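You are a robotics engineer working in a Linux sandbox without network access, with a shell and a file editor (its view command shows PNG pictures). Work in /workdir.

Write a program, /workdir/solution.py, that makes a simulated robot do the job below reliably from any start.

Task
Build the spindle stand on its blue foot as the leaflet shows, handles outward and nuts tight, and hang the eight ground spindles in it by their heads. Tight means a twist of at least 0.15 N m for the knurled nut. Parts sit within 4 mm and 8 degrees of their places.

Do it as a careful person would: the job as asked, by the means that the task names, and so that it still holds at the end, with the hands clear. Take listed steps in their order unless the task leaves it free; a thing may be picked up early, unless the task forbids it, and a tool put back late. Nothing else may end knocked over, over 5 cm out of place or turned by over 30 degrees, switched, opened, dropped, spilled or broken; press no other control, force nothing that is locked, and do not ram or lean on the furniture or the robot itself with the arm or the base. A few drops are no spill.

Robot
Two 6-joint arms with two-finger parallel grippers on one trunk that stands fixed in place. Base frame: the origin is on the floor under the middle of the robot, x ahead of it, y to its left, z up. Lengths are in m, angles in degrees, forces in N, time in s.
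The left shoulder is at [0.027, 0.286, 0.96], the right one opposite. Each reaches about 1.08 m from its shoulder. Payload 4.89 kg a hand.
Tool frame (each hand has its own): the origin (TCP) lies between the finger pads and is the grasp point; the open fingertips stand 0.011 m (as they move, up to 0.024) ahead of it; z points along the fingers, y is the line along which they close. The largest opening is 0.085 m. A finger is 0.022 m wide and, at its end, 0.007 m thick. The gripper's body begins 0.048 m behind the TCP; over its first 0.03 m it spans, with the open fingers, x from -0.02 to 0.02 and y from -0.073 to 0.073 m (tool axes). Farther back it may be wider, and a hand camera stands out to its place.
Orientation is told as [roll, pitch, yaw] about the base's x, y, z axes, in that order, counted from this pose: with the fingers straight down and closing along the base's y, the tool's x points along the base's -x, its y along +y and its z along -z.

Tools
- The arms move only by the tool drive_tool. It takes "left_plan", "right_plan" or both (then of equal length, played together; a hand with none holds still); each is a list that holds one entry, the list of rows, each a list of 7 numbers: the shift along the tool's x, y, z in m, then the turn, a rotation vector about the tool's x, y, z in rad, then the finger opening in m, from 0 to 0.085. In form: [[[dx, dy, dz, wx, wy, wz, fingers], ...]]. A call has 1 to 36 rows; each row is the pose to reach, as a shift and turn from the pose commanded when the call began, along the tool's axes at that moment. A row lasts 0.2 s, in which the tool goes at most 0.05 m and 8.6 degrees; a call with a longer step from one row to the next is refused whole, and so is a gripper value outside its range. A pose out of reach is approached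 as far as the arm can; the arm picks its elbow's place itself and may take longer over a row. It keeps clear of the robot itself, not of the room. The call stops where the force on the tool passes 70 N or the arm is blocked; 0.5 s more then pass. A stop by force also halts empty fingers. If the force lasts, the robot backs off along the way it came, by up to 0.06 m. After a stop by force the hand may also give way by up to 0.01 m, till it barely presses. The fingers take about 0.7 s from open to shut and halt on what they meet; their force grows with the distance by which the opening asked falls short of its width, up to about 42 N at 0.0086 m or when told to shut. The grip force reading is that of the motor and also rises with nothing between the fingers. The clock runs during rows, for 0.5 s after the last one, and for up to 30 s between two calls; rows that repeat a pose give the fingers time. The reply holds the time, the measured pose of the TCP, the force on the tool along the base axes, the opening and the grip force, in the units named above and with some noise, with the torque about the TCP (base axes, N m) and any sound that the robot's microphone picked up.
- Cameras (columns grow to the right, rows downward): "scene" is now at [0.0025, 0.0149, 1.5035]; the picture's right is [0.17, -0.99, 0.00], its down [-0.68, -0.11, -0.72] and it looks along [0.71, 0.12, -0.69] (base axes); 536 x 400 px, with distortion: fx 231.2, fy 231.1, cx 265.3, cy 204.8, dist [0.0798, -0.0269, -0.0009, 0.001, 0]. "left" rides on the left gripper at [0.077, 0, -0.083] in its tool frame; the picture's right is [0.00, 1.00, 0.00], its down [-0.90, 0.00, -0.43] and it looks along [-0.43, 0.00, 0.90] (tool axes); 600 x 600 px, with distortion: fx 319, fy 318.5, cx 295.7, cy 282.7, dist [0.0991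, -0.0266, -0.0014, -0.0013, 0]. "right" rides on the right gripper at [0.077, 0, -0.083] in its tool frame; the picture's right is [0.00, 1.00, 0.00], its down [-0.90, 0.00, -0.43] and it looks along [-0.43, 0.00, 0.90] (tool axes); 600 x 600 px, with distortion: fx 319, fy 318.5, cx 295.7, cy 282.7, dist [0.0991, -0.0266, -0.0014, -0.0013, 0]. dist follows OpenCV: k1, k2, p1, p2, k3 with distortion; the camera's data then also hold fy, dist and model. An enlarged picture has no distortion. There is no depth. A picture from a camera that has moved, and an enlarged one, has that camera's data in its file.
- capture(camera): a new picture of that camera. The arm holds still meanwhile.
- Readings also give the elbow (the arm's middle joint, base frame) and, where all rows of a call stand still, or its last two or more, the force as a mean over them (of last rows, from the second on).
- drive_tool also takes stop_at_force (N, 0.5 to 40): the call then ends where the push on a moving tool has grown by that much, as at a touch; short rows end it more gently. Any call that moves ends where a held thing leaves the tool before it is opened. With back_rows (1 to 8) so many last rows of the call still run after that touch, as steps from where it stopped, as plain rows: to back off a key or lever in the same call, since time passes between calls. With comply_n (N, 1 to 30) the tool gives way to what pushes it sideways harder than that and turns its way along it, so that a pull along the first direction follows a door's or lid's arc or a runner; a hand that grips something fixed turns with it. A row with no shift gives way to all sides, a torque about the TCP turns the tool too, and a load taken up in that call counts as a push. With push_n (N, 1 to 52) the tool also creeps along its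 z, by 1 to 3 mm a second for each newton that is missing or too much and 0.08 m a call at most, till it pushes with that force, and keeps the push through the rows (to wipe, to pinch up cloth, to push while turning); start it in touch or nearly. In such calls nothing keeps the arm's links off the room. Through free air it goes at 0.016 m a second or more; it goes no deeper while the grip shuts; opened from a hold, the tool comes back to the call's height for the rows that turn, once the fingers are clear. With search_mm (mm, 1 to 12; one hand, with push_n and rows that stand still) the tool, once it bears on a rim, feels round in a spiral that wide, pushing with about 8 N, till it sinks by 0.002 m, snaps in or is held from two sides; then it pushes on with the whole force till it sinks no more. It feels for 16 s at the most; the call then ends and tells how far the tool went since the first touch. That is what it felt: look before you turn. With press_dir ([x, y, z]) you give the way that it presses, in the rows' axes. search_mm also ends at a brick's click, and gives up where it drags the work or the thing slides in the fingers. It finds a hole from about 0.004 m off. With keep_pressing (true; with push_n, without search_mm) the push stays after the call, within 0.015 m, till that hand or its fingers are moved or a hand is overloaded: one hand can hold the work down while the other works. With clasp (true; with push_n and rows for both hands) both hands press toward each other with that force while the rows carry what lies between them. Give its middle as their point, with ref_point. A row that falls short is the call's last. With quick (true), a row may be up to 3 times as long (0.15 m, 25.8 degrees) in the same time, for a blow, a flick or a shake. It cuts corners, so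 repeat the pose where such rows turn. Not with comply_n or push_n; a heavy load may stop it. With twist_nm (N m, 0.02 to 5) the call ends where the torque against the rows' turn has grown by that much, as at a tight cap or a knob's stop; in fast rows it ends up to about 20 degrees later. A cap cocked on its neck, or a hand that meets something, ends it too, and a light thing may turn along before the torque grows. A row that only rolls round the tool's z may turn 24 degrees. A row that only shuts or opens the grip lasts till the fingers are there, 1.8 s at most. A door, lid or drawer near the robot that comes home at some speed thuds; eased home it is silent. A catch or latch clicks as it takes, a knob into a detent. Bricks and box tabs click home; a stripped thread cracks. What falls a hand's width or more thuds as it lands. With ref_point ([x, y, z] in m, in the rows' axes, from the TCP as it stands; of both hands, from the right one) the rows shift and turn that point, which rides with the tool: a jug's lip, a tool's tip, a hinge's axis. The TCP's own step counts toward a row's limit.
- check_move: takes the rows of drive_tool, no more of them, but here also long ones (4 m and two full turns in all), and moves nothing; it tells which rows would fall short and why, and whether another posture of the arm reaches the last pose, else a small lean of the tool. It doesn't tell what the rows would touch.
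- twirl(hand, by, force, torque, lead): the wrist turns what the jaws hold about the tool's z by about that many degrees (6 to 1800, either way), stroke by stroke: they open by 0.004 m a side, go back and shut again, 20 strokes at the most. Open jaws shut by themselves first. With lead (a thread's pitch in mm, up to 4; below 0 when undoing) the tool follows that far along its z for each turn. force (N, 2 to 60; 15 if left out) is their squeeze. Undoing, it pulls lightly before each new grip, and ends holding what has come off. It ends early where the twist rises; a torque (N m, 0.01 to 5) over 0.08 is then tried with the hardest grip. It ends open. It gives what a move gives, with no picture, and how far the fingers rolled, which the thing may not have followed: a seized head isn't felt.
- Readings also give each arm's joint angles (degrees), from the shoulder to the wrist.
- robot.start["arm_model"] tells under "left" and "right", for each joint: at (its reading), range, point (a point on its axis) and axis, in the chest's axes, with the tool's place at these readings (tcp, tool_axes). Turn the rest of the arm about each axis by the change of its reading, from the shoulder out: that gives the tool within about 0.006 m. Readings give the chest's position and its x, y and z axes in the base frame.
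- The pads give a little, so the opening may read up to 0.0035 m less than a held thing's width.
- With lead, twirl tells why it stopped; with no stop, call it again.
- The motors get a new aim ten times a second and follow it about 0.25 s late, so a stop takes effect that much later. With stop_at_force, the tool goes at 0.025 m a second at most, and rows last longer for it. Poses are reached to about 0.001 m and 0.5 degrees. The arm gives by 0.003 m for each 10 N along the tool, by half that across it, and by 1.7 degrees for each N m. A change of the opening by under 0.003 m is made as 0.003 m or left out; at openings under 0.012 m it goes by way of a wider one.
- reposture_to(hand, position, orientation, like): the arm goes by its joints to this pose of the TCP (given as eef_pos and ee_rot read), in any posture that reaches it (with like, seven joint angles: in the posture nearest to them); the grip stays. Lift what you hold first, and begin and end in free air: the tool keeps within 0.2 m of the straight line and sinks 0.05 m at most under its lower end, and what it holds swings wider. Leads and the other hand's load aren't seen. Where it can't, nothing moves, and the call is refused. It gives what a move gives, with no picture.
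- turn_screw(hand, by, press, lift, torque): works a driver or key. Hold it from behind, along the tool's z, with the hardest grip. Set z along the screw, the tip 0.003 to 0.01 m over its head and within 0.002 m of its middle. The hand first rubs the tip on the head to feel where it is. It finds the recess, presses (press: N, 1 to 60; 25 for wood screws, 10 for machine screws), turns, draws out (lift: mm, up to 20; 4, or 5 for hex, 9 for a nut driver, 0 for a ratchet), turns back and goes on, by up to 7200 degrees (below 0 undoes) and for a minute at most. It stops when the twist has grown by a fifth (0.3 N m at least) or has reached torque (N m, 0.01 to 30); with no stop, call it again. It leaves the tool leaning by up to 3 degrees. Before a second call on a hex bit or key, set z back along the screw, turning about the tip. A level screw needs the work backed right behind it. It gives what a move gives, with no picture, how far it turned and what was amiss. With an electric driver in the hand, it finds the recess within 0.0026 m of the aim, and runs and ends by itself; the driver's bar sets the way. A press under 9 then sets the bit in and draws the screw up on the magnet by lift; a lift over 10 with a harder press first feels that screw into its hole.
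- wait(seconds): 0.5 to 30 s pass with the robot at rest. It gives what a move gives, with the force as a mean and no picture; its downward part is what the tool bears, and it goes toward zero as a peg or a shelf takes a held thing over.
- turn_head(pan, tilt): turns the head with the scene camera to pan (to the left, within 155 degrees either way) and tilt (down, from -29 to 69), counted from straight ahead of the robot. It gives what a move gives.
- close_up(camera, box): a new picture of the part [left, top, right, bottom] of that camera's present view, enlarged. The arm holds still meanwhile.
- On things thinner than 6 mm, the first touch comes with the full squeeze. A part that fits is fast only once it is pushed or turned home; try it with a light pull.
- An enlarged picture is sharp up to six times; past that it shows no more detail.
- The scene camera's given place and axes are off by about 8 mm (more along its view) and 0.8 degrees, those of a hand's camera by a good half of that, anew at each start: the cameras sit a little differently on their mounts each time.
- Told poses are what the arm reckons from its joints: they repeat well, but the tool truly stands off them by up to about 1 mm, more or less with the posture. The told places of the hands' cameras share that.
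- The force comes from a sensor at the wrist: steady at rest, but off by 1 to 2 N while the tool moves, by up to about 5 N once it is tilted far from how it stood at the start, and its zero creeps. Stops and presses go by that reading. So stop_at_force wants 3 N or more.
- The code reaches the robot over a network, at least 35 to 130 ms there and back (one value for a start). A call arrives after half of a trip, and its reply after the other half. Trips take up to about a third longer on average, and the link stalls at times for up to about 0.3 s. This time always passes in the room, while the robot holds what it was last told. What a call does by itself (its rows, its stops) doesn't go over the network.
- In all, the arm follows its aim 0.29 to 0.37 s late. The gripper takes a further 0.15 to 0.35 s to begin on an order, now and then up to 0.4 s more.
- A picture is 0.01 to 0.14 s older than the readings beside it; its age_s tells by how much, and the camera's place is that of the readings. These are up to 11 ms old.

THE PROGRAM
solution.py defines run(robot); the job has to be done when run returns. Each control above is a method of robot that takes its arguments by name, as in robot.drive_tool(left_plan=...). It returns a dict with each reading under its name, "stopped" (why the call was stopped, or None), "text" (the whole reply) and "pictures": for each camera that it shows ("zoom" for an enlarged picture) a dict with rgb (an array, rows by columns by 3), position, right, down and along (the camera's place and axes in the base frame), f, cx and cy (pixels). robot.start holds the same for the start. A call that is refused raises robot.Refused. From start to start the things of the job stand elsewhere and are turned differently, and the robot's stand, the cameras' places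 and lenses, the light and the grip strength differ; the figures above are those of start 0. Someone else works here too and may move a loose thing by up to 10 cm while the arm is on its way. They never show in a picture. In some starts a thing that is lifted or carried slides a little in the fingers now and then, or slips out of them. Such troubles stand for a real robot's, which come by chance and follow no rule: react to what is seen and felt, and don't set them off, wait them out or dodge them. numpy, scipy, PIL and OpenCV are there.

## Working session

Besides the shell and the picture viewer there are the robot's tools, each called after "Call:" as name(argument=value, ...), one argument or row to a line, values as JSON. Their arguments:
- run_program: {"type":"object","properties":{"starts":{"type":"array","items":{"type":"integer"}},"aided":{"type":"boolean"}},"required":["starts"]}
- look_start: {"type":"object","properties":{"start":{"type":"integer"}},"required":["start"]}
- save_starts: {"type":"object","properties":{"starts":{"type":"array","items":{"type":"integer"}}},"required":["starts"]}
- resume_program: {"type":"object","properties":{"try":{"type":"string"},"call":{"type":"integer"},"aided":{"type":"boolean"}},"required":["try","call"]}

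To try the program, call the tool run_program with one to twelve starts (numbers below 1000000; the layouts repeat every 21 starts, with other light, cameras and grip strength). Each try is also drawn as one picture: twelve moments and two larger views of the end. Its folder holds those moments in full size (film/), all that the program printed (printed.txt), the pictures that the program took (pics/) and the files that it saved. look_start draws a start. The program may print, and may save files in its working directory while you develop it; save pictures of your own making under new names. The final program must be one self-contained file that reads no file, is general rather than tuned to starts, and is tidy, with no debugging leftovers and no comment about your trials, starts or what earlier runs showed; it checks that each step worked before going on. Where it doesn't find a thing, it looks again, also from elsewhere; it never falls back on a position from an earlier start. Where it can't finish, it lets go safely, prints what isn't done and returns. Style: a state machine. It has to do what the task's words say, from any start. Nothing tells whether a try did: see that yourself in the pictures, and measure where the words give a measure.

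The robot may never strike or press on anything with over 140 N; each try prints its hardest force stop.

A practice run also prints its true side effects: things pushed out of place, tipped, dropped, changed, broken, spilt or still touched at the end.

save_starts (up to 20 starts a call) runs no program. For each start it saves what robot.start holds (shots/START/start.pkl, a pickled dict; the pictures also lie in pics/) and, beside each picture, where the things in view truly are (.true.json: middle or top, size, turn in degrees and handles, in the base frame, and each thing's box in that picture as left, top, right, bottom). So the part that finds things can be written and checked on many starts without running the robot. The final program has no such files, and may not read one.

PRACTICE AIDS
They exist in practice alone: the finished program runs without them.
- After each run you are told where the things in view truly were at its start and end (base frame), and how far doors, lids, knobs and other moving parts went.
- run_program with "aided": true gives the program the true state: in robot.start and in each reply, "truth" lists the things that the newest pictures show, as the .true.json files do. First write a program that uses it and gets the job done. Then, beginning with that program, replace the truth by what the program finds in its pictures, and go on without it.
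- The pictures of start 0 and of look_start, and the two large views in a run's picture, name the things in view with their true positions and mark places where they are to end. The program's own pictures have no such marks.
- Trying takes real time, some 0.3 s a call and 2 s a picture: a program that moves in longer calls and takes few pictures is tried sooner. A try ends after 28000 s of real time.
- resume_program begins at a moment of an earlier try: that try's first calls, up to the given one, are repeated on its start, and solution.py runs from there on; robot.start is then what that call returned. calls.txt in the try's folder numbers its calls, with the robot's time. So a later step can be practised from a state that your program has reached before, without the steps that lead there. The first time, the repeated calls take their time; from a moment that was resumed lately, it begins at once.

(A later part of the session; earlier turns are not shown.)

```bash
cd /workdir; cat src/60_foot.py src/62_legs.py src/64_plate.py src/66_handles.py
```

```text
# ---------------------------------------------------------------- step 1: the foot


def plate_hold(stand):
    """Where the left hand will have to be to set the plate on a stand at this pose."""
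    return Pose(stand([0, -0.05, PLATE_TOP]), tool_axes(stand.yaw + 90, 90, 90))


def in_reach(bench, stand):
    """Whether the left hand can do all the steps on a stand at this pose."""
    places = [*(CORNERS + 0.2 * Z), *(HOLES + 0.29 * Z)]
    above = [Pose(stand(place), tool_axes(stand.yaw + 90)) for place in places]
    return abs(wrap(stand.yaw + 90)) < 25 and bench.left.reaches(plate_hold(stand), *above)


def place_for_foot(bench, views):
    """A free spot to turn the foot on, and the pose between the boards in which to build on it."""
    def taken(rgb):
        red, blue, _ = tints(rgb)
        return is_wood(rgb) | is_green(rgb) | is_yellow(rgb) | ((blue > 0.1) & (red > -0.15))

    plan = Plan(at_height(bench.rack([0, 0.3, 0]), bench.top + BOARD_HEIGHT), 0.32, 0.004)
    under_foot = (np.abs(bench.stand.inverse()(plan.points))[..., :2] < [0.135, 0.09]).all(-1)
    filled = ((plan.votes(views, taken) > 0) & ~under_foot).astype(np.uint8)
    filled = cv2.morphologyEx(filled, cv2.MORPH_OPEN, np.ones((3, 3), np.uint8))
    free = cv2.distanceTransform(1 - filled, cv2.DIST_L2, 5) * plan.cell
    ahead = plan.points[..., 0] - bench.rack.p[0]
    aside = plan.points[..., 1] - plan.points[..., 1].mean()
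    worth = np.minimum(free, 0.17) - 0.3 * np.abs(ahead) - 0.05 * np.abs(aside)
    pivot = plan.points.reshape(-1, 3)[worth.argmax()]
    for forward, yaw in product(np.arange(0.02, 0.1, 0.01), (-90, -82)):
        x = min(bench.rack.p[0] - 0.02, 0.72) + forward
        row = np.abs(plan.points[:, 0, 0] - x).argmin()
        y = plan.points[row, (np.minimum(free[row], 0.18) - 0.3 * np.abs(plan.points[row, :, 1] - pivot[1])).argmax(), 1]
        goal = Pose([x, y, bench.stand.p[2]], about(Z, yaw))
        if in_reach(bench, goal.shifted(-0.012 * X)):
            return at_height(pivot, goal.p[2]), goal
    raise Setback("there is no place for the foot within reach")


def slide_foot(bench, pivot, goal):
    """Take the foot by a socket and walk it to the goal, turning it on the way at `pivot`.

    The fingers cannot twist it against its friction outright, so it is kept gliding to and fro
    along the line from the socket to its middle, which takes no twist.
    """
    arm, foot = bench.left, bench.stand
    turn = wrap(goal.yaw - foot.yaw, 180)
    if abs(turn) < 20:
        pivot = (foot.p + goal.p) / 2
    stations = [(foot.p, 0.0), (pivot, 0.0), (pivot, turn), (goal.p, turn)]
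    way = []
    for (p, a), (q, b) in zip(stations, stations[1:]):
        steps = int(np.ceil(max(norm(q - p) / 0.007, abs(b - a) / 4, 1)))
        way += [Pose(p + (q - p) * t, about(Z, foot.yaw + a + (b - a) * t)) for t in np.arange(1, steps + 1) / steps]

    def merit(hold):
        poses = [pose @ hold for pose in [foot] + way[::-max(len(way) // 5, 1)]]
        postures = [arm.posture(pose) for pose in poses + [poses[0].shifted(0.08 * Z)]]
        if any(q is None for q in postures) or np.ptp([q[5] for q in postures]) > np.pi:
            return -np.inf
        gap = room([pose.shifted(0.03 * Z) for pose in poses], 0.05, bench.tall_things()).min()
        return min(gap, 0.03) - 0.004 * abs(postures[0][5]) - 0.02 * norm(poses[0].p - arm.base)

    holds = [Pose(corner + 0.004 * Z, tool_axes(head)) for corner in CORNERS for head in (0, 90, 180, 270)]
    hold = max(holds, key=merit)
    if merit(hold) == -np.inf:
        raise Setback("the foot is out of reach")
    bench.go(arm, (foot @ hold).shifted(0.035 * Z), 0.05)
    socket = foot @ Pose(level(hold.p))
    seen, share = follow([arm.look()], socket_shape, socket, 0.006, 0, leeway(0.003, 0.003))
    if share < 0.5:
        raise Setback("the foot is no longer where it was")
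    take(arm, (foot @ hold).shifted(seen.p - socket.p), 0.035, 0.024)
    held = foot.inverse() @ arm.pose
    strokes = [pose @ Pose(0.011 * (-1) ** k * unit(level(held.p))) for k, pose in enumerate(way)] + way[-1:]
    stopped = arm.play([pose @ held for pose in strokes for _ in range(2)])
    note("slid", arm.width, arm.reading("wrist_torque"))
    bench.stand = arm.pose @ held.inverse()
    arm.grip(0.05)
    arm.shift(0.06 * Z)
    if stopped:
        raise Setback("the foot stuck")


def measure_foot(bench):
    """Look at the bare foot again; keeps its pose with x to the robot's right."""
    for view in bench.views(bench.left, bench.stand.p, 0.27):
        foot = bench.foot_in(view, bench.stand.p, 0.3)
        if foot is not None:
            foot = refine([view], foot_shape, Pose(at_height(foot.p, bench.top + FOOT_HEIGHT), about(Z, foot.yaw)),
                          leeway(0.003, 0.003, yaw=2))
            bench.stand = Pose(foot.p, about(Z, wrap(foot.yaw + 90, 180) - 90))
            return
    raise Setback("the foot was lost from view")


# ---------------------------------------------------------------- step 2: the legs


def leg_end(eye):
    """A leg's lower end: its outline and the lower edges of the faces that are turned to the eye."""
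    faces = [out for out in (X, -X, Y, -Y) if eye @ out > 0.02]
    runs = [0.005 * np.cross(Z, out) for out in faces]
    return joined([bar_outline(eye, 0.006, 0.001, 0.02, 12),
                   *(segment(0.0057 * out - run, 0.0057 * out + run, out - Z, 10, -1) for out, run in zip(faces, runs))])


def held_leg(eye):
    return joined([leg_end(eye), leg_shape(eye)])


def find_legs(bench):
    """Find the legs that stand in the rack, with the left camera."""
    for view in bench.views(bench.left, bench.rack([0.02, 0, 0.06]), 0.33):
        guess = Pose(at_height(bench.rack.p, bench.top + BOARD_HEIGHT), bench.rack.R)
        rack, share = follow([view], rack_shape, guess, 0.018, 3, leeway(0.002, 0.002, yaw=1))
        found = [(rack @ slot, agreement([view], leg_shape, rack @ slot, 0.001)) for slot in LEG_SLOTS]
        note("legs", rack.p, rack.yaw, share, [round(float(share), 2) for pose, share in found])
        if share > 0.35:
            bench.rack = rack
            bench.standing_legs = [pose for pose, share in found if share > 0.65]
            if len(bench.standing_legs) + len(bench.legs_in) >= len(CORNERS):
                return
    if not bench.standing_legs:
        raise Setback("no leg was found")


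def leg_grasp(bench, leg):
    """A grasp on a standing leg, with the hand leaning no more than its reach needs."""
    for lean, height, head in product(range(40, 66, 5), (0.07, 0.085, 0.1), (0, -90)):
        axes = tool_axes(leg.yaw + head, lean)
        grasp = Pose(leg(height * Z) - 0.008 * axes[:, 2], axes)
        before = grasp.shifted(-0.045 * axes[:, 2])
        lowest = grasp.shifted(-0.006 * Z)
        if (bench.allows(bench.left, grasp, grasp.shifted(0.04 * Z))
                and room([lowest, before], 0.035, bench.all_things(bench.left)).min() > 0.008
                and lowest(CAMERA)[2] > bench.stand.p[2] + 0.034):
            return grasp
    raise Setback("the leg is out of reach")


def fetch_leg(bench):
    """Take the nearest leg from the rack; returns its pose in the hand."""
    arm = bench.left
    leg = bench.standing_legs.pop(0)
    grasp = leg_grasp(bench, leg)
    bench.go(arm, grasp.shifted(-0.045 * grasp.R[:, 2]), 0.035)
    seen, share = follow([arm.look()], leg_shape, leg, 0, 0, leeway(0.0005, 0.001))
    note("leg", (seen.p - leg.p) * 1e3, share)
    if share < 0.4:
        raise Setback("the leg is no longer where it was")
    take(arm, grasp.shifted(seen.p - leg.p), 0.04, LEG_SIDE)
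    held = arm.pose.inverse() @ seen
    arm.load = held(rod_points(LEG_LENGTH))
    arm.shift(0.04 * Z, step=0.01)
    return held


def seat_leg(bench, held, corner):
    """Put the leg in the hand into a socket."""
    arm = bench.left
    socket = bench.stand @ Pose(CORNERS[corner])

    def hand_over(height):
        """The hand's pose that puts the leg upright, square with the socket and this high over it."""
        poses = [socket @ Pose(height * Z, about(Z, turn)) @ held.inverse() for turn in (0, 90, 180, 270)]
        return max(poses, key=lambda pose: pose.R[0, 2])

    def depth():
        return (socket.p - (arm.pose @ held).p)[2]

    bench.go(arm, hand_over(0.02))
    check_hold(arm, LEG_SIDE, "leg")
    view = arm.look()
    socket, share = follow([view], socket_shape, socket, 0.005, 0, leeway(0.002, 0.002))
    leg = refine([view], held_leg, arm.pose @ held, leeway(0.001, 0.001, 0.002, 1, 1), (0.004, 0.002, 0.001))
    note("hover", (socket.p - bench.stand(CORNERS[corner])) * 1e3, share, "leg moved", (leg.p - (arm.pose @ held).p) * 1e3, leg.tilt, agreement([view], held_leg, leg))
    if share < 0.5:
        raise Setback("the socket is no longer where it was")
    held = arm.pose.inverse() @ leg
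    for _ in range(6):
        arm.settle(hand_over(0.003), held.p, within=0.0003)
        touched = arm.shift(-0.013 * Z, step=0.003, stop_at_force=5)
        note("down", touched, ((arm.pose @ held).p - socket.p) * 1e3, arm.force)
        if not touched or depth() > 0.005:
            break
        view = arm.look_at([socket(0.014 * d) for d in (X, -X, Y, -Y)] + [socket(0.02 * Z)], 6)
        socket = refine([view], socket_shape, socket, leeway(0.0005, 0.0005))
        leg = Pose(at_height((arm.pose @ held).p, socket.p[2]), (arm.pose @ held).R)
        leg = scan([view], leg_end, leg, 0.009, step=0.0005)
        leg = refine([view], leg_end, leg, leeway(0.001, 0.001), (0.0008, 0.0005))
        held = arm.pose.inverse() @ leg
        note("touch", (leg.p - socket.p) * 1e3, agreement([view], socket_shape, socket), agreement([view], leg_end, leg))
        if norm(leg.p - socket.p) < 0.001:
            arm.feel(8, 0.002)
            if depth() > 0.003:
                break
        arm.shift(0.004 * Z)
    else:
        raise Setback("the leg would not enter its socket")
    arm.shift(-(SOCKET_DEPTH + 0.005 - depth()) * Z, step=0.004, stop_at_force=10)
    if depth() < SOCKET_DEPTH - 0.004:
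        arm.feel(20, 0.001)
    note("home", ((arm.pose @ held).p - socket.p) * 1e3, arm.force)
    arm.grip(0.035)
    arm.shift(-0.06 * arm.pose.R[:, 2])
    place = socket @ Pose(-SOCKET_DEPTH * Z)
    leg, share = follow([arm.look()], leg_shape, place, 0, 0, leeway(0.0005, 0.0005, 0.003, 0.5, 0.5))
    note("seated", (leg.p - place.p) * 1e3, leg.tilt, share)
    if share < 0.5 or norm(leg.p - place.p) > 0.003:
        raise Setback("the leg does not stand in its socket")


# ---------------------------------------------------------------- step 3: the plate

PLATE_THICKNESS, PLATE_RAILS = 0.006, 0.032


def stand_shape(eye):
    """The foot with its legs."""
    feet = [Pose(corner - SOCKET_DEPTH * Z) for corner in CORNERS]
    return joined([*(rectangle(corner, 0.012, 0.012, 5) for corner in CORNERS),
                   *(leg_shape(foot.inverse()(eye)).placed(foot) for foot in feet)])


def find_plate(bench):
    """The pose of the plate on its rails, with y pointing away from the robot."""
    target = at_height(bench.stand([-0.33, 0.12, 0]), bench.top + PLATE_RAILS + PLATE_THICKNESS)
    for view in bench.views(bench.left, target, 0.36):
        plate, score = find_flat([view], is_yellow, PLATE_BOXES, target, 0.3, 0.004, np.arange(-180, 0, 3), 0.016)
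        plate = scan([view], plate_shape, plate, 0.009, 3, 0.009)
        plate, share = follow([view], plate_shape, plate, 0, 0, leeway(0.002, 0.002, 0.003, 1, 1, 1))
        note("plate", score, plate.p, plate.yaw, plate.tilt, share)
        if score > 0.5 and share > 0.5:
            return plate
    raise Setback("the plate was not found")


def fetch_plate(bench):
    """Pinch the plate's near edge from a slant, and let it tip up into the fingers as they rise."""
    arm, plate = bench.left, find_plate(bench)
    slant, bite = np.radians(45), 0.018
    gap = (PLATE_THICKNESS + bite * np.sin(slant)) / np.cos(slant)
    opening = gap + 0.007
    edge = plate @ Pose([0, -0.064, -PLATE_THICKNESS])
    axes = tool_axes(90, 90 - np.degrees(slant), 90)
    forward, upward = axes[:, 2], np.cross(X, axes[:, 2])
    grasp = Pose((bite - fingertip_lead(opening)) * forward + (opening / 2 - 0.0015) * upward, axes)
    before = grasp.shifted([0, -0.034, 0.032])
    bench.go(arm, edge @ before, opening)
    view = arm.look()
    seen, share = follow([view], plate_shape, plate, 0, 0, leeway(0.001, 0.001, 0.001, yaw=0.5))
    note("plate close", seen.p, seen.yaw, share)
    if share < 0.5:
        raise Setback("the plate is no longer where it was")
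    edge = seen @ Pose([0, -0.064, -PLATE_THICKNESS])
    if arm.play([edge @ grasp.shifted([0, -0.014, 0.01]), edge @ grasp], stop_at_force=7):
        arm.move(edge @ before)
        raise Setback("the fingers met something")
    width = arm.grip(0)
    note("pinched", width, gap, arm.force, arm.reading("wrist_torque"))
    pivot, way = edge([0, 0.119, 0]), []
    for t in np.arange(1, 11) / 10:
        lifted = edge.turned(-edge.R[:, 0] * np.radians(25) * t, pivot)
        left = slant * (1 - t)
        gap = (PLATE_THICKNESS + bite * np.sin(left)) / np.cos(left)
        axes = tool_axes(90, 90 - np.degrees(left), 90)
        way.append(lifted @ Pose((bite - fingertip_lead(gap)) * axes[:, 2] + gap / 2 * np.cross(X, axes[:, 2]), axes))
    arm.play(way)
    note("tipped", arm.width, arm.force, arm.reading("wrist_torque"))
    held = way[-1].inverse() @ lifted @ Pose([0, 0.064, PLATE_THICKNESS])
    arm.load = held(np.array(list(product(np.linspace(-0.105, 0.105, 7), (-0.06, 0.0, 0.06), (-0.003,)))))
    arm.shift(0.05 * Z, step=0.01)
    note("lifted", arm.width, arm.force, arm.reading("wrist_torque"))
    return held


def seat_plate(bench, held):
    """Lower the plate over the four studs, guided by the right camera."""
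    arm, eye = bench.left, bench.right
    middle = bench.stand(PLATE_TOP * Z)
    views = [bench.view(eye, middle, 0.3, lean=20, turn=turn) for turn in (-10, 35)]
    stand, share = follow(views, stand_shape, bench.stand, 0.006, 1, leeway(0.002, 0.002, 0.001, yaw=1))
    note("stand by right", stand.p, stand.yaw, share)
    if share < 0.5:
        raise Setback("the stand is no longer where it was")
    over = stand @ Pose((STUD_TIP + PLATE_THICKNESS + 0.008) * Z)
    bench.go(arm, over @ held.inverse(), step=0.025)
    for _ in range(6):
        check_hold(arm, PLATE_THICKNESS, "plate")
        view = eye.look()
        plate = scan([view], plate_shape, arm.pose @ held, 0.012, 4, 0.005)
        plate, share = follow([view], plate_shape, plate, 0, 0, leeway(0.002, 0.002, 0.003, 2, 2, 2))
        held = arm.pose.inverse() @ plate
        miss = max(norm(level(plate(corner) - over(corner))) for corner in CORNERS)
        note("plate in hand", (plate.p - over.p) * 1e3, plate.yaw - over.yaw, plate.tilt, share, miss)
        if miss > 0.001 or plate.tilt > 0.7:
            arm.settle(over @ held.inverse(), held.p, within=0.0004)
            continue
        arm.shift(-0.041 * Z, step=0.005, stop_at_force=8)
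        note("lowered", ((arm.pose @ held).p - stand.p) * 1e3, arm.force, arm.reading("wrist_torque"))
        if (arm.pose @ held).p[2] < stand.p[2] + STUD_TIP - 0.008:
            break
        arm.move(over @ held.inverse(), step=0.01)
    else:
        raise Setback("the plate would not go over the studs")
    arm.grip(0.03)
    arm.shift(-0.05 * arm.pose.R[:, 2])
    place = stand @ Pose(PLATE_TOP * Z)
    plate, share = follow([eye.look()], plate_shape, place, 0, 0, leeway(0.002, 0.002, 0.003, 2, 2, 2))
    note("plate seated", (plate.p - place.p) * 1e3, plate.tilt, share)
    if share < 0.45 or norm(plate.p - place.p) > 0.004 or plate.tilt > 2:
        raise Setback("the plate does not lie on the legs")


# ---------------------------------------------------------------- step 4: the handles

BAR_WIDTH, BAR_HEIGHT = 0.018, 0.010


def handle_in(bench, view, near, half):
    """The rough pose of a handle that lies about in a picture, or None."""
    centre = at_height(near, bench.top + BOARD_HEIGHT + 0.007)
    pose, score = find_flat([bench.without_stand(view)], is_green, HANDLE_BOXES, centre, half, 0.002,
                            np.arange(0, 360, 6), 0.008)
    note("handle", pose.p, pose.yaw, score)
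    return pose.shifted(0.003 * Z) if score > 0.35 else None


def find_handle(bench):
    """Find a handle that is not on the stand, and measure it from two sides."""
    arm = bench.left
    for place in ([-0.33, 0.0, 0], [-0.5, 0.0, 0], [0.0, 0.0, 0]):
        target = at_height(bench.stand(place), bench.top)
        for view in bench.views(arm, target, 0.38):
            handle = handle_in(bench, view, target, 0.33)
            if handle is None:
                continue
            views = [bench.view(arm, handle.p, 0.27, lean=lean, turn=turn) for lean, turn in ((25, -40), (0, 0))]
            handle = handle_in(bench, views[-1], handle.p, 0.17)
            if handle is None:
                continue
            fits = []
            for roll, pitch in ((0, 0), (12, 0), (-12, 0), (0, 15), (0, -15)):
                guess = displaced(handle, leeway(roll=roll, pitch=pitch))
                guess = scan(views[::-1], handle_shape, guess, 0.006, 4, 0.009)
                fits.append(follow(views, handle_shape, guess, 0, 0, leeway(0.003, 0.003, 0.003, 6, 8, 3)))
                note("  fit", fits[-1][0].p, fits[-1][0].yaw, fits[-1][0].tilt, fits[-1][1])
                if fits[-1][1] > 0.8:
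                    break
            handle, share = max(fits, key=lambda fit: fit[1])
            if share > 0.55:
                return handle
    raise Setback("no handle was found")


def fetch_handle(bench):
    """Take a handle by its bar; returns its pose in the hand."""
    arm, handle = bench.left, find_handle(bench)
    opening = 0.029
    height = fingertip_lead(BAR_WIDTH) - BAR_HEIGHT + 0.0015
    grasps = [handle @ Pose(height * Z, tool_axes(head)) for head in (90, -90)]
    grasps = [grasp for grasp in grasps if arm.reaches(grasp, grasp.shifted(0.1 * Z))]
    if not grasps:
        raise Setback("the handle is out of reach")
    grasp = max(grasps, key=lambda grasp: min(room([grasp], opening, bench.tall_things())[0], 0.03) - 0.01 * grasp.R[0, 0])
    bench.go(arm, grasp.shifted(-0.025 * grasp.R[:, 2]), opening)
    seen, share = follow([arm.look()], handle_shape, handle, 0, 0, leeway(0.001, 0.001, yaw=1))
    note("handle close", (seen.p - handle.p) * 1e3, share)
    if share < 0.4:
        raise Setback("the handle is no longer where it was")
    take(arm, seen @ handle.inverse() @ grasp, 0.025, BAR_WIDTH, slack=0.005)
    held = arm.pose.inverse() @ seen
    arm.shift(0.03 * Z, step=0.01)
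    return held


def handle_place(stand, end):
    """The pose of the handle at one end (1 or -1) of the stand, its loop outward."""
    return stand @ Pose([0.095 * end, 0, HANDLE_TOP], about(Z, 90 - 90 * end))


def seat_handle(bench, held, end):
    """Lower the handle in the hand over the two studs at one end of the stand."""
    arm = bench.left
    above = STUD_TIP - PLATE_TOP + 0.005

    def hand_over():
        return handle_place(bench.stand, end).shifted(above * Z) @ held.inverse()

    bench.go(arm, hand_over())
    for _ in range(4):
        check_hold(arm, BAR_WIDTH, "handle")
        view = arm.look()
        bench.follow_plate(view)
        handle, share = follow([view], handle_shape, arm.pose @ held, 0.006, 1, leeway(0.002, 0.002, 0.002, 3, 1, 1))
        note("handle in hand", (handle.p - (arm.pose @ held).p) * 1e3, handle.tilt, share)
        held = arm.pose.inverse() @ handle
        arm.settle(hand_over(), held.p, within=0.0004)
        arm.shift(-(above + 0.003) * Z, step=0.005, stop_at_force=6)
        height = ((arm.pose @ held).p - handle_place(bench.stand, end).p)[2]
        note("lowered", ((arm.pose @ held).p - handle_place(bench.stand, end).p) * 1e3, arm.force, arm.reading("wrist_torque"))
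        if height < 0.012:
            break
        arm.move(hand_over(), step=0.01)
    else:
        raise Setback("the handle would not go over the studs")
    arm.grip(0.03)
    arm.shift(0.05 * Z)
    place = handle_place(bench.stand, end)
    handle, share = follow([arm.look()], handle_shape, place, 0, 0, leeway(0.001, 0.001, 0.002, 2, 2, 1))
    note("handle seated", (handle.p - place.p) * 1e3, handle.tilt, share)
    if share < 0.4 or norm(handle.p - place.p) > 0.003:
        raise Setback("the handle does not lie on the plate")
```

```bash
cd /workdir; cat src/68_nuts.py src/70_spindles.py
```

```text
# ---------------------------------------------------------------- step 5: the nuts

# A nut's frame lies in the middle of its knurl, z pointing away from the collar.
KNURL_RADIUS, KNURL_HALF, COLLAR_RADIUS, COLLAR_END = 0.011, 0.0055, 0.0078, 0.0105
NUT_RIMS = np.array([(KNURL_HALF, 0.0103), (KNURL_HALF - 0.0006, KNURL_RADIUS), (0.0006 - KNURL_HALF, KNURL_RADIUS),
                     (0.0005 - COLLAR_END, COLLAR_RADIUS), (-COLLAR_END, 0.0073)])
NUT_WIDTH, NUT_OPENING = 2 * KNURL_RADIUS, 0.03
TIGHT = 0.3


def nut_shape(eye):
    """The rims of a nut that show from the eye, and the sides of its knurl."""
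    def arc(z, radius, count, least):
        rim = circle(z * Z, radius, count)
        return rim[rim.across @ unit(level(eye)) > least]

    parts = [rod_outline(eye, KNURL_RADIUS, -KNURL_HALF, KNURL_HALF, 3)]
    steep = abs(unit(eye)[2])
    if steep < 0.2:
        parts += [arc(KNURL_HALF, 0.0106, 32, 0), arc(-KNURL_HALF, 0.0106, 32, 0), arc(-COLLAR_END, 0.0075, 24, 0.3)]
    elif eye[2] > 0:
        parts += [arc(KNURL_HALF, 0.0106, 32, -2), arc(KNURL_HALF, 0.0037, 24, -2), arc(-0.005, KNURL_RADIUS, 32, 0.2)]
    else:
        parts += [arc(-COLLAR_END, 0.0075, 24, -2), arc(-COLLAR_END, 0.0037, 24, -2),
                  arc(-KNURL_HALF, 0.0106, 32, -0.6), arc(0.005, KNURL_RADIUS, 32, 0.2)]
    return joined(parts)


def nut_reach(axes, normals):
    """How far a nut stands out from its middle along each normal, for each direction of its axis."""
    along = (axes @ normals.T)[..., None]
    return (along * NUT_RIMS[:, 0] + np.sqrt(np.maximum(1 - along ** 2, 0)) * NUT_RIMS[:, 1]).max(-1)


def brass_outline(view, near, radius):
    """The normals of planes through the camera that touch the brass thing near a place, or None."""
    scale, middle = view.pixels_per_metre(near), view.project(near)
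    rows, columns = np.indices(view.clear.shape)
    away = np.hypot(columns - middle[0], rows - middle[1])
    mask = is_brass(view.smooth(0.0002 * scale)) & (away < radius * scale) & (view.clear > 0)
    size = max(int(0.0012 * scale), 2)
    mask = cv2.morphologyEx(mask.astype(np.uint8), cv2.MORPH_OPEN, np.ones((size | 1,) * 2, np.uint8))
    labels = cv2.connectedComponents(mask)[1]
    counts = np.bincount(labels[(away < 0.012 * scale) & (labels > 0)], minlength=1)
    if counts.max() < (0.008 * scale) ** 2:
        return None
    hull = cv2.convexHull(np.argwhere(labels == counts.argmax())[:, ::-1].astype(np.float32))[:, 0]
    rays, sight = unit(view.ray(hull)), unit(near - view.pose.p)
    flat = rays / (rays @ sight)[:, None] - sight
    first = unit(np.cross(sight, view.pose.R[:, 0]))
    outward = np.array([about(sight, angle) @ first for angle in range(0, 360, 12)])
    return unit(outward - (flat @ outward.T).max(0)[:, None] * sight)


def nut_guesses(views, near):
    """Some unlike poses of a nut whose outline fits the brass in the pictures, the best first."""
    count = 2000
    height = 1 - (2 * np.arange(count) + 1) / count
    turn = np.arange(count) * np.pi * (3 - np.sqrt(5))
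    axes = np.c_[np.sqrt(1 - height ** 2)[:, None] * np.c_[np.cos(turn), np.sin(turn)], height]
    for radius in (0.024, 0.016):
        outlines = [(view, brass_outline(view, near, radius)) for view in views]
        outlines = [(view, normals) for view, normals in outlines if normals is not None]
        if len(outlines) < 2:
            return []
        normals = np.vstack([normals for _, normals in outlines])
        aims = np.concatenate([normals @ view.pose.p for view, normals in outlines]) - nut_reach(axes, normals)
        weights = np.ones_like(aims)
        for _ in range(6):
            middles = np.linalg.solve(np.einsum("kn,ni,nj->kij", weights, normals, normals),
                                      ((weights * aims) @ normals)[..., None])[..., 0]
            misses = middles @ normals.T - aims
            weights = 1 / (1 + (misses / 0.0004) ** 2)
        misfits = np.minimum(np.abs(misses), 0.001).mean(1)
        near = middles[misfits.argmin()]
    guesses = []
    for _ in range(6):
        best = misfits.argmin()
        guesses.append((Pose(middles[best], rotation(swing(Z, axes[best]))), misfits[best]))
        misfits[axes @ axes[best] > 0.88] = np.inf
    return guesses


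def face_marks(view, nut):
    """The share of the nut's face that is not plain in a picture, as it should be."""
    eye = nut.inverse()(view.pose.p)
    if abs(unit(eye)[2]) < 0.35:
        return 0.0
    z, radii = (KNURL_HALF, np.arange(0.0048, 0.0097, 0.0004)) if eye[2] > 0 else (-COLLAR_END, (0.0048, 0.0055, 0.0062))
    pixels = view.project(nut(np.array([circle(z * Z, radius, 24).points for radius in radii])))
    brightness = np.log(sample(view.smooth(1), pixels).mean(-1) + 8)
    return float((np.ptp(brightness, axis=0) > 0.2).mean())


def fit_nut(views, near):
    """The pose of the nut near a place, and how well the pictures bear it out."""
    best = (None, 0.0)
    for guess, misfit in nut_guesses(views, near):
        nut = refine(views, nut_shape, guess, leeway(0.001, 0.001, 0.001, 6, 6), (0.0012, 0.0007))
        marks = np.mean([face_marks(view, nut) for view in views])
        score = agreement(views, nut_shape, nut, 0.0004) - 500 * misfit - 0.3 * marks
        note("    nut guess", guess.R[:, 2], round(misfit * 1e3, 2), "->", nut.R[:, 2], round(marks, 2), round(score, 2))
        if score > best[1]:
            best = (nut, score)
    return best


def brass_spots(bench, view, centre, half):
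    """The places on the bench at which a picture shows a nut-sized patch of brass."""
    plan = Plan(at_height(centre, bench.top + 0.018), half, 0.002)
    brass = (plan.votes([bench.without_stand(view)], is_brass) > 0).astype(np.float32)
    brass[bench.rack.inverse()(plan.points)[..., 0] > 0.22] = 0
    filled, spots = cv2.GaussianBlur(brass, (0, 0), 3), []
    while filled.max() > 0.4 and len(spots) < 8:
        spots.append(plan.points.reshape(-1, 3)[filled.argmax()])
        filled[np.linalg.norm(plan.points - spots[-1], axis=-1) < 0.019] = 0
    return spots


def survey_nuts(bench):
    """Look for the loose nuts: on and round the rack, then farther off."""
    missing = len(CORNERS) - len(bench.nuts_on)
    bench.loose_nuts = []
    for arm, target in ((bench.right, bench.rack([-0.06, 0, 0])), (bench.right, bench.rack([0.05, -0.15, 0])),
                        (bench.left, bench.stand([0, -0.08, -FOOT_HEIGHT]))):
        for view in bench.views(bench.call_up(arm), target, 0.33):
            if arm is bench.right:
                bench.follow_rack(view)
            for spot in brass_spots(bench, view, target, 0.3):
                if all(norm(level(spot - nut.p)) > 0.018 for nut in bench.loose_nuts):
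                    bench.loose_nuts.append(Pose(spot))
            note("nuts", [nut.p for nut in bench.loose_nuts])
            if len(bench.loose_nuts) >= missing:
                return
        if bench.loose_nuts:
            return
    raise Setback("no nut was found")


def measure_nut(bench, arm, near):
    """The pose of the nut near a place, from enlarged pictures taken from three sides."""
    views = []
    for lean, turn in ((30, 45), (0, 0), (30, -45), (15, 90), (15, -90)):
        if bench.vantage(arm, near, 0.17, lean, turn) is None:
            continue
        bench.visit(arm, near, 0.17, lean=lean, turn=turn)
        views.append(bench.without_stand(arm.look_at([near], 50)))
        nut, score = fit_nut(views, near) if len(views) > 2 else (None, 0.0)
        if score > 0.5:
            note("nut", nut.p, nut.R[:, 2], nut.tilt, score)
            return nut
    raise Setback("the nut could not be made out")


def among_nuts(bench, arm):
    return bench.all_things(arm) + [(nut, (0.011, 0.011, 0.011)) for nut in bench.loose_nuts]


def standing_flat(bench, arm, nut):
    """The nut's pose on the left arm's reckoning if it stands upright on a level place, else None."""
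    height = nut.p[2] - COLLAR_END - arm.top
    support = min((0.0, BOARD_HEIGHT, BOARD_HEIGHT + BLOCK_HEIGHT), key=lambda level: abs(level - height))
    if nut.tilt < 8 and abs(support - height) < 0.003:
        return Pose(at_height(nut.p, bench.top + support + COLLAR_END))
    return None


def screwing_grasp(bench, nut):
    """The left hand's grasp from straight above on an upright nut, or None if there is no room or reach."""
    arm, place = bench.left, nut.p + (fingertip_lead(NUT_WIDTH) - KNURL_HALF + 0.0005) * Z
    turns = np.arange(-90, 91, 15)
    grasps = [Pose(place, tool_axes(arm.bearing(place) + turn)) for turn in turns]
    gaps = room(grasps, NUT_OPENING, among_nuts(bench, arm))
    best = (np.minimum(gaps, 0.005) - 1e-5 * np.abs(turns)).argmax()
    return grasps[best] if gaps[best] > 0.002 and bench.allows(arm, grasps[best], grasps[best].shifted(0.06 * Z)) else None


def nut_grasps(bench, arm, nut):
    """The grasps on a nut for which there is room, each as a pose, the width gripped and a cost."""
    axis = nut.R[:, 2]
    first = unit(np.cross(axis, Z)) if 5 < nut.tilt < 175 else unit(np.cross(axis, X))
    ways = [(about(axis, spin) @ first, nut.p, NUT_WIDTH) for spin in range(0, 360, 15)]
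    ways += [(side * axis, nut([0, 0, (KNURL_HALF - COLLAR_END) / 2]), KNURL_HALF + COLLAR_END) for side in (-1, 1)]
    grasps, things = [], among_nuts(bench, arm)
    for across, middle, width in ways:
        poses, costs = [], []
        for lean, bite, aside in product(range(-40, 41, 10), (0.001, 0.0035, 0.006), (0, -0.004, 0.004)):
            ahead = about(across, lean) @ unit(across[2] * across - Z)
            if abs(across[2]) < 0.6 and ahead[2] < -0.7 and (bite > 0.003 or abs(ahead @ axis) > 0.7):
                axes = np.column_stack([np.cross(across, ahead), across, ahead])
                poses.append(Pose(middle + axes @ [aside, 0, bite - fingertip_lead(width)], axes))
                costs.append((1 + ahead[2]) + 40 * (0.006 - bite) + 20 * abs(aside))
        if poses:
            gaps = room(poses, width + NUT_OPENING - NUT_WIDTH, things)
            grasps += [(pose, width, cost + cramp(gap)) for pose, cost, gap in zip(poses, costs, gaps) if gap > 0.0008]
    return grasps


def cramp(gap):
    return (max(0.004 - gap, 0) / 0.003) ** 2


def landing_cost(before, after):
    """How bad it is to let a nut go at a tilt, given the tilt at which it lay; None where it may fall any way."""
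    if after < 26:
        return (after / 22) ** 2
    if 80 < after < 108:
        return (3 if before > 115 else 8) + ((after - 92) / 14) ** 2
    return 12 if after > 160 else None


def set_down_pose(bench, arm, held, width, lean):
    """Where the hand, at a lean, can set its nut down on the rack for the left hand to take; or None."""
    axis = tool_axes(0, lean, 180) @ held.R[:, 2]
    low = nut_reach(axis[None], -Z[None])[0, 0]
    rack, things = Pose(at_height(bench.rack.p, arm.top + BOARD_HEIGHT), bench.rack.R), among_nuts(bench, arm)
    spots = [rack([x, y, 0]) for y in (0.06, 0.112, 0.0, -0.06) for x in (-0.046, -0.078)]
    if axis[2] > 0.8:
        spots += [rack([0, y, BLOCK_HEIGHT]) for y in (0.06, 0.0, -0.06)]
    choices = []
    for spot in spots:
        upright = Pose(at_height(spot, spot[2] - arm.top + bench.top + COLLAR_END))
        if any(norm(level(spot - nut.p)) < 0.036 for nut in bench.loose_nuts):
            continue
        if axis[2] > 0.8 and screwing_grasp(bench, upright) is None:
            continue
        axes = [tool_axes(rack.yaw + head, lean, 180) for head in range(0, 360, 15)]
        poses = [Pose(spot + (low + 0.001) * Z - R @ held.p, R) for R in axes]
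        gaps = room(poses, width + NUT_OPENING - NUT_WIDTH, things)
        choices += [(cramp(gap) + 0.01 * len(choices) / 24, pose) for gap, pose in zip(gaps, poses) if gap > 0.001]
    for _, pose in sorted(choices, key=lambda choice: choice[0]):
        if bench.allows(arm, pose, pose.shifted(0.05 * Z)):
            return pose
    return None


def plan_turning(bench, arm, nut):
    """The grasp and the setting down that bring a nut nearest to standing upright."""
    plans = []
    for grasp, width, cost in nut_grasps(bench, arm, nut):
        held = grasp.inverse() @ nut
        for lean in range(-40, 81, 5):
            landing = landing_cost(nut.tilt, angle_between(tool_axes(0, lean, 180) @ held.R[:, 2], Z))
            if landing is not None:
                plans.append((cost + landing + (lean / 70) ** 2, grasp, width, held, lean))
    reached, placed = {}, {}
    for cost, grasp, width, held, lean in sorted(plans, key=lambda plan: plan[0]):
        if id(grasp) not in reached:
            reached[id(grasp)] = bench.allows(arm, grasp, grasp.shifted(-0.03 * grasp.R[:, 2]), grasp.shifted(0.05 * Z))
        kind = (lean, *np.round(np.r_[held.p * 1000, held.R[:, 2] * 10]))
        if reached[id(grasp)] and kind not in placed and len(placed) < 150:
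            placed[kind] = set_down_pose(bench, arm, held, width, lean)
            if placed[kind] is not None:
                note("plan", round(cost, 2), "pick", grasp.R[:, 2], width, held.p * 1e3, "place lean", lean, placed[kind].R[:, 2], bench.rack.inverse()((placed[kind] @ held).p), (placed[kind] @ held).tilt, len(placed))
                return grasp, width, placed[kind]
    raise Setback("there is no way to take hold of the nut")


def turn_nut(bench, arm, nut):
    """Take a nut and set it down nearer to upright, within the left hand's reach; returns where."""
    grasp, width, place = plan_turning(bench, arm, nut)
    opening = width + NUT_OPENING - NUT_WIDTH
    bench.go(arm, grasp.shifted(-0.03 * grasp.R[:, 2]), opening)
    seen = sight(arm.look_at([nut.p], 50), nut_shape, nut, unit(nut.p - arm.pose(CAMERA)), "nut")
    take(arm, grasp.shifted(seen.p - nut.p), 0.03, width, slack=0.003)
    held = arm.pose.inverse() @ seen
    arm.shift(0.04 * Z, step=0.01)
    bench.go(arm, place.shifted(0.03 * Z))
    check_hold(arm, width, "nut")
    arm.settle(place.shifted(0.005 * Z), held.p, within=0.001)
    arm.shift(-0.009 * Z, step=0.002, stop_at_force=4)
    note("set down", (arm.pose.p - place.p) * 1e3, arm.force)
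    spot = (arm.pose @ held).p
    arm.grip(opening + 0.002)
    arm.shift(0.035 * unit(Z - arm.pose.R[:, 2]), step=0.01)
    return spot


def fetch_nut(bench, nut):
    """Take an upright nut from above with the left hand; returns its pose in the hand."""
    arm, grasp = bench.left, screwing_grasp(bench, nut)
    bench.go(arm, grasp.shifted(0.03 * Z), NUT_OPENING)
    seen = sight(arm.look_at([nut.p], 50), nut_shape, nut, Z, "nut")
    take(arm, grasp.shifted(seen.p - nut.p), 0.03, NUT_WIDTH)
    held = arm.pose.inverse() @ Pose(seen.p, arm.pose.R @ FINGERS_DOWN)
    arm.shift(0.03 * Z, step=0.01)
    return held


def screw_nut(bench, held, corner):
    """Set the nut in the hand on a stud and twirl it down until it is tight."""
    arm = bench.left

    def seat():
        return bench.stand(CORNERS[corner] + (HANDLE_TOP + COLLAR_END) * Z)

    def hand_over(height):
        return Pose(seat() + height * Z, about(Z, arm.bearing(seat()))) @ held.inverse()

    stud = STUD_TIP - HANDLE_TOP
    bench.go(arm, hand_over(stud + 0.015))
    for _ in range(4):
        check_hold(arm, NUT_WIDTH, "nut")
        bench.follow_plate(arm.look())
        nut = arm.pose @ held
        nut, share = follow([arm.look_at([nut.p], 50)], nut_shape, nut, 0, 0, leeway(0.001, 0.0005))
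        note("nut in hand", (nut.p - (arm.pose @ held).p) * 1e3, share)
        held = arm.pose.inverse() @ nut
        arm.settle(hand_over(stud + 0.002), held.p, within=0.0003)
        arm.shift(-(stud + 0.002) * Z, step=0.003, stop_at_force=5)
        note("on stud", ((arm.pose @ held).p - seat()) * 1e3, arm.force)
        if ((arm.pose @ held).p - seat())[2] < stud - 0.005:
            break
        arm.move(hand_over(stud + 0.015), step=0.01)
    else:
        raise Setback("the nut would not go over the stud")
    rolled = 0.0
    for _ in range(8):
        reply = bench.link.call("twirl", hand="left", by=1800, force=15, torque=TIGHT, lead=1)
        rolled += reply["fingers rolled"]
        if reply["stopped"]:
            break
    arm.opening = arm.width
    note("twirled", rolled, reply["stopped"], ((arm.pose @ held).p - seat()) * 1e3)
    nut, share = follow([arm.look_at([seat()], 50)], nut_shape, Pose(seat()), 0, 0, leeway(0.0003, 0.0003, 0.003))
    note("nut seated", (nut.p - seat()) * 1e3, share)
    arm.shift(0.04 * Z)
    if not reply["stopped"] or share < 0.5 or nut.p[2] - seat()[2] > 0.0025:
        raise Setback("the nut is not tight")


# ---------------------------------------------------------------- step 6: the spindles

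SHANK_WIDTH, HEAD_WIDTH = 0.008, 0.012


def head_face(eye):
    """The end face of a spindle's head, with its dark centre hole."""
    return joined([circle(SPINDLE_LENGTH * Z, 0.0045, 24), circle(SPINDLE_LENGTH * Z, 0.0015, 16, 1)])


def tip_shape(eye):
    """A spindle's lower end, seen steeply from above."""
    rim = circle(0.0012 * Z, 0.004, 40)
    return joined([rim[rim.across @ unit(level(eye)) > 0.1], rod_outline(eye, 0.004, 0.002, 0.03, 6)])


def find_spindle(bench):
    """The pose of the spindle in the rack that lies nearest to the stand."""
    axis = np.linspace(0.01, 0.13, 25)[:, None] * Z
    for view in bench.views(bench.right, bench.rack([0.07, 0, 0.02]), 0.3):
        if bench.follow_rack(view):
            for slot in SPINDLE_SLOTS[::-1]:
                pixels = view.project((bench.rack @ slot)(axis))
                if (view.shows(pixels) & ~is_wood(sample(view.image, pixels))).mean() > 0.7:
                    return bench.rack @ slot
    raise Setback("no spindle was found in the rack")


def fetch_spindle(bench, spindle):
    """Take a spindle by its shank with the right hand; returns its pose in that hand."""
    arm, opening = bench.right, 0.019
    for lean in range(10, 46, 5):
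        axes = tool_axes(heading(spindle.R[:, 2]), lean)
        grasp = Pose(spindle(0.063 * Z) + (0.008 - fingertip_lead(SHANK_WIDTH)) * axes[:, 2], axes)
        if bench.allows(arm, grasp, grasp.shifted(0.12 * Z)):
            break
    else:
        raise Setback("the spindle is out of reach")
    bench.go(arm, grasp.shifted(-0.035 * grasp.R[:, 2]), opening)
    seen = sight(arm.look(), spindle_shape, spindle, Z, "spindle")
    take(arm, grasp.shifted(seen.p - spindle.p), 0.035, SHANK_WIDTH)
    held = arm.pose.inverse() @ seen
    arm.load = held(rod_points(SPINDLE_LENGTH))
    arm.shift(0.04 * Z, step=0.01)
    return held


def head_grasp(spindle, across):
    """The grasp on a spindle's head from beyond its end, with the camera on the side of `across`."""
    ahead = -spindle.R[:, 2]
    side = unit(across - (across @ ahead) * ahead)
    return Pose(spindle((SHANK + 0.008 + fingertip_lead(HEAD_WIDTH)) * Z),
                np.column_stack([side, np.cross(ahead, side), ahead]))


def pass_spindle(bench, held):
    """Hand the spindle's head from the right hand to the left; returns its pose in the left hand."""
    giver, taker = bench.right, bench.left
    lean = 90 - angle_between(held.R[:, 2], Z)
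    for tilt, head, y in product((45, 55, 65), (75, 90, 60), (0.04, 0.08, 0.0)):
        offer = Pose(bench.rack([-0.03, y, 0.17]), tool_axes(head, lean + 90 - tilt))
        grasp = head_grasp(offer @ held, offer.R[:, 1])
        before = grasp.shifted(-0.035 * grasp.R[:, 2])
        if (bench.allows(giver, offer) and bench.allows(taker, grasp, before)
                and room([grasp, offer], 0.03, bench.all_things(taker)).min() > 0.015):
            break
    else:
        raise Setback("the hands cannot meet")
    bench.go(giver, offer)
    check_hold(giver, SHANK_WIDTH, "spindle")
    bench.go(taker, before.shifted(-0.03 * grasp.R[:, 2]), 0.026)
    taker.move(before)
    spindle = giver.pose @ held
    seen, share = find_head(taker.look_at([spindle(0.126 * Z)], 60), spindle, 0.008)
    note("offered", spindle.inverse()(seen.p) * 1e3, share)
    if share < 0.5:
        raise Setback("the spindle's head is not where it should be")
    take(taker, head_grasp(seen, giver.pose.R[:, 1]), 0.035, HEAD_WIDTH)
    note("both", taker.force, giver.force)
    held = taker.pose.inverse() @ seen
    taker.load = held(rod_points(SPINDLE_LENGTH))
    giver.grip(0.03)
    giver.shift(-0.06 * giver.pose.R[:, 2])
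    return held


def find_head(view, spindle, reach):
    """A spindle's pose, shifted to where a picture shows its head's face; and how well it does."""
    spindle = scan([view], head_face, spindle, reach, step=0.0005)
    spindle = refine([view], head_face, spindle, leeway(0.001, 0.001, 0.002), (0.0008, 0.0005, 0.0003))
    return spindle, agreement([view], head_face, spindle, 0.0002)


def spindle_in_hand(arm, held):
    """Measure the spindle that hangs from the hand, by its head's face and by its tip."""
    guess = arm.pose @ held
    view = arm.look_at([guess.p, guess(SPINDLE_LENGTH * Z)], 30)
    head, share = find_head(view, guess, 0.008)
    if share < 0.5:
        raise Setback("the spindle does not sit in the fingers as it should")
    tip = scan([view], tip_shape, head, 0.004, step=0.0005)
    tip = refine([view], tip_shape, tip, leeway(0.001, 0.001), (0.0008, 0.0005))
    note("spindle in hand", arm.pose.inverse()(head(0.14 * Z)) * 1e3, share, "tip", arm.pose.inverse()(head.p) * 1e3, arm.pose.inverse()(tip.p) * 1e3, agreement([view], tip_shape, tip, 0.0004))
    lean = swing(head.R[:, 2], head(SPINDLE_LENGTH * Z) - tip.p)
    return arm.pose.inverse() @ Pose(tip.p, rotation(lean) @ head.R)


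def hang_spindle(bench, held, hole):
    """Lower the spindle in the left hand through a hole until its head rests on the plate."""
    arm = bench.left

    def mouth():
        return bench.stand(HOLES[hole] + PLATE_TOP * Z)

    def hand_over(height):
        axes = tool_axes(bench.stand.yaw + 90)
        axes = rotation(swing(axes @ held.R[:, 2], Z)) @ axes
        return Pose(mouth() + height * Z - axes @ held.p, axes)

    def depth():
        return (mouth() - (arm.pose @ held).p)[2]

    bench.go(arm, hand_over(0.048))
    for _ in range(4):
        check_hold(arm, HEAD_WIDTH, "spindle")
        bench.follow_plate(arm.look())
        held = spindle_in_hand(arm, held)
        arm.settle(hand_over(0.004), held.p, within=0.0003)
        touched = arm.shift(-0.013 * Z, step=0.003, stop_at_force=4)
        note("down", touched, ((arm.pose @ held).p - mouth()) * 1e3, arm.force)
        if depth() < 0.005:
            arm.feel(5, 0.003)
            note("felt", ((arm.pose @ held).p - mouth()) * 1e3, arm.force)
        if depth() > 0.004:
            break
        arm.move(hand_over(0.048), step=0.02)
    else:
        raise Setback("the spindle would not enter its hole")
    arm.shift(-(SHANK + 0.003 - depth()) * Z, step=0.005, stop_at_force=6)
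    note("hung", ((arm.pose @ held).p - mouth()) * 1e3, arm.force)
    arm.grip(0.021)
    arm.shift(0.05 * Z)
    place = Pose(mouth() - SHANK * Z)
    seen, share = find_head(arm.look_at([place(0.126 * Z)], 50), place, 0.002)
    note("spindle seated", (seen.p - place.p) * 1e3, share)
    if share < 0.5 or norm(seen.p - place.p) > 0.003:
        raise Setback("the spindle does not hang by its head")
```

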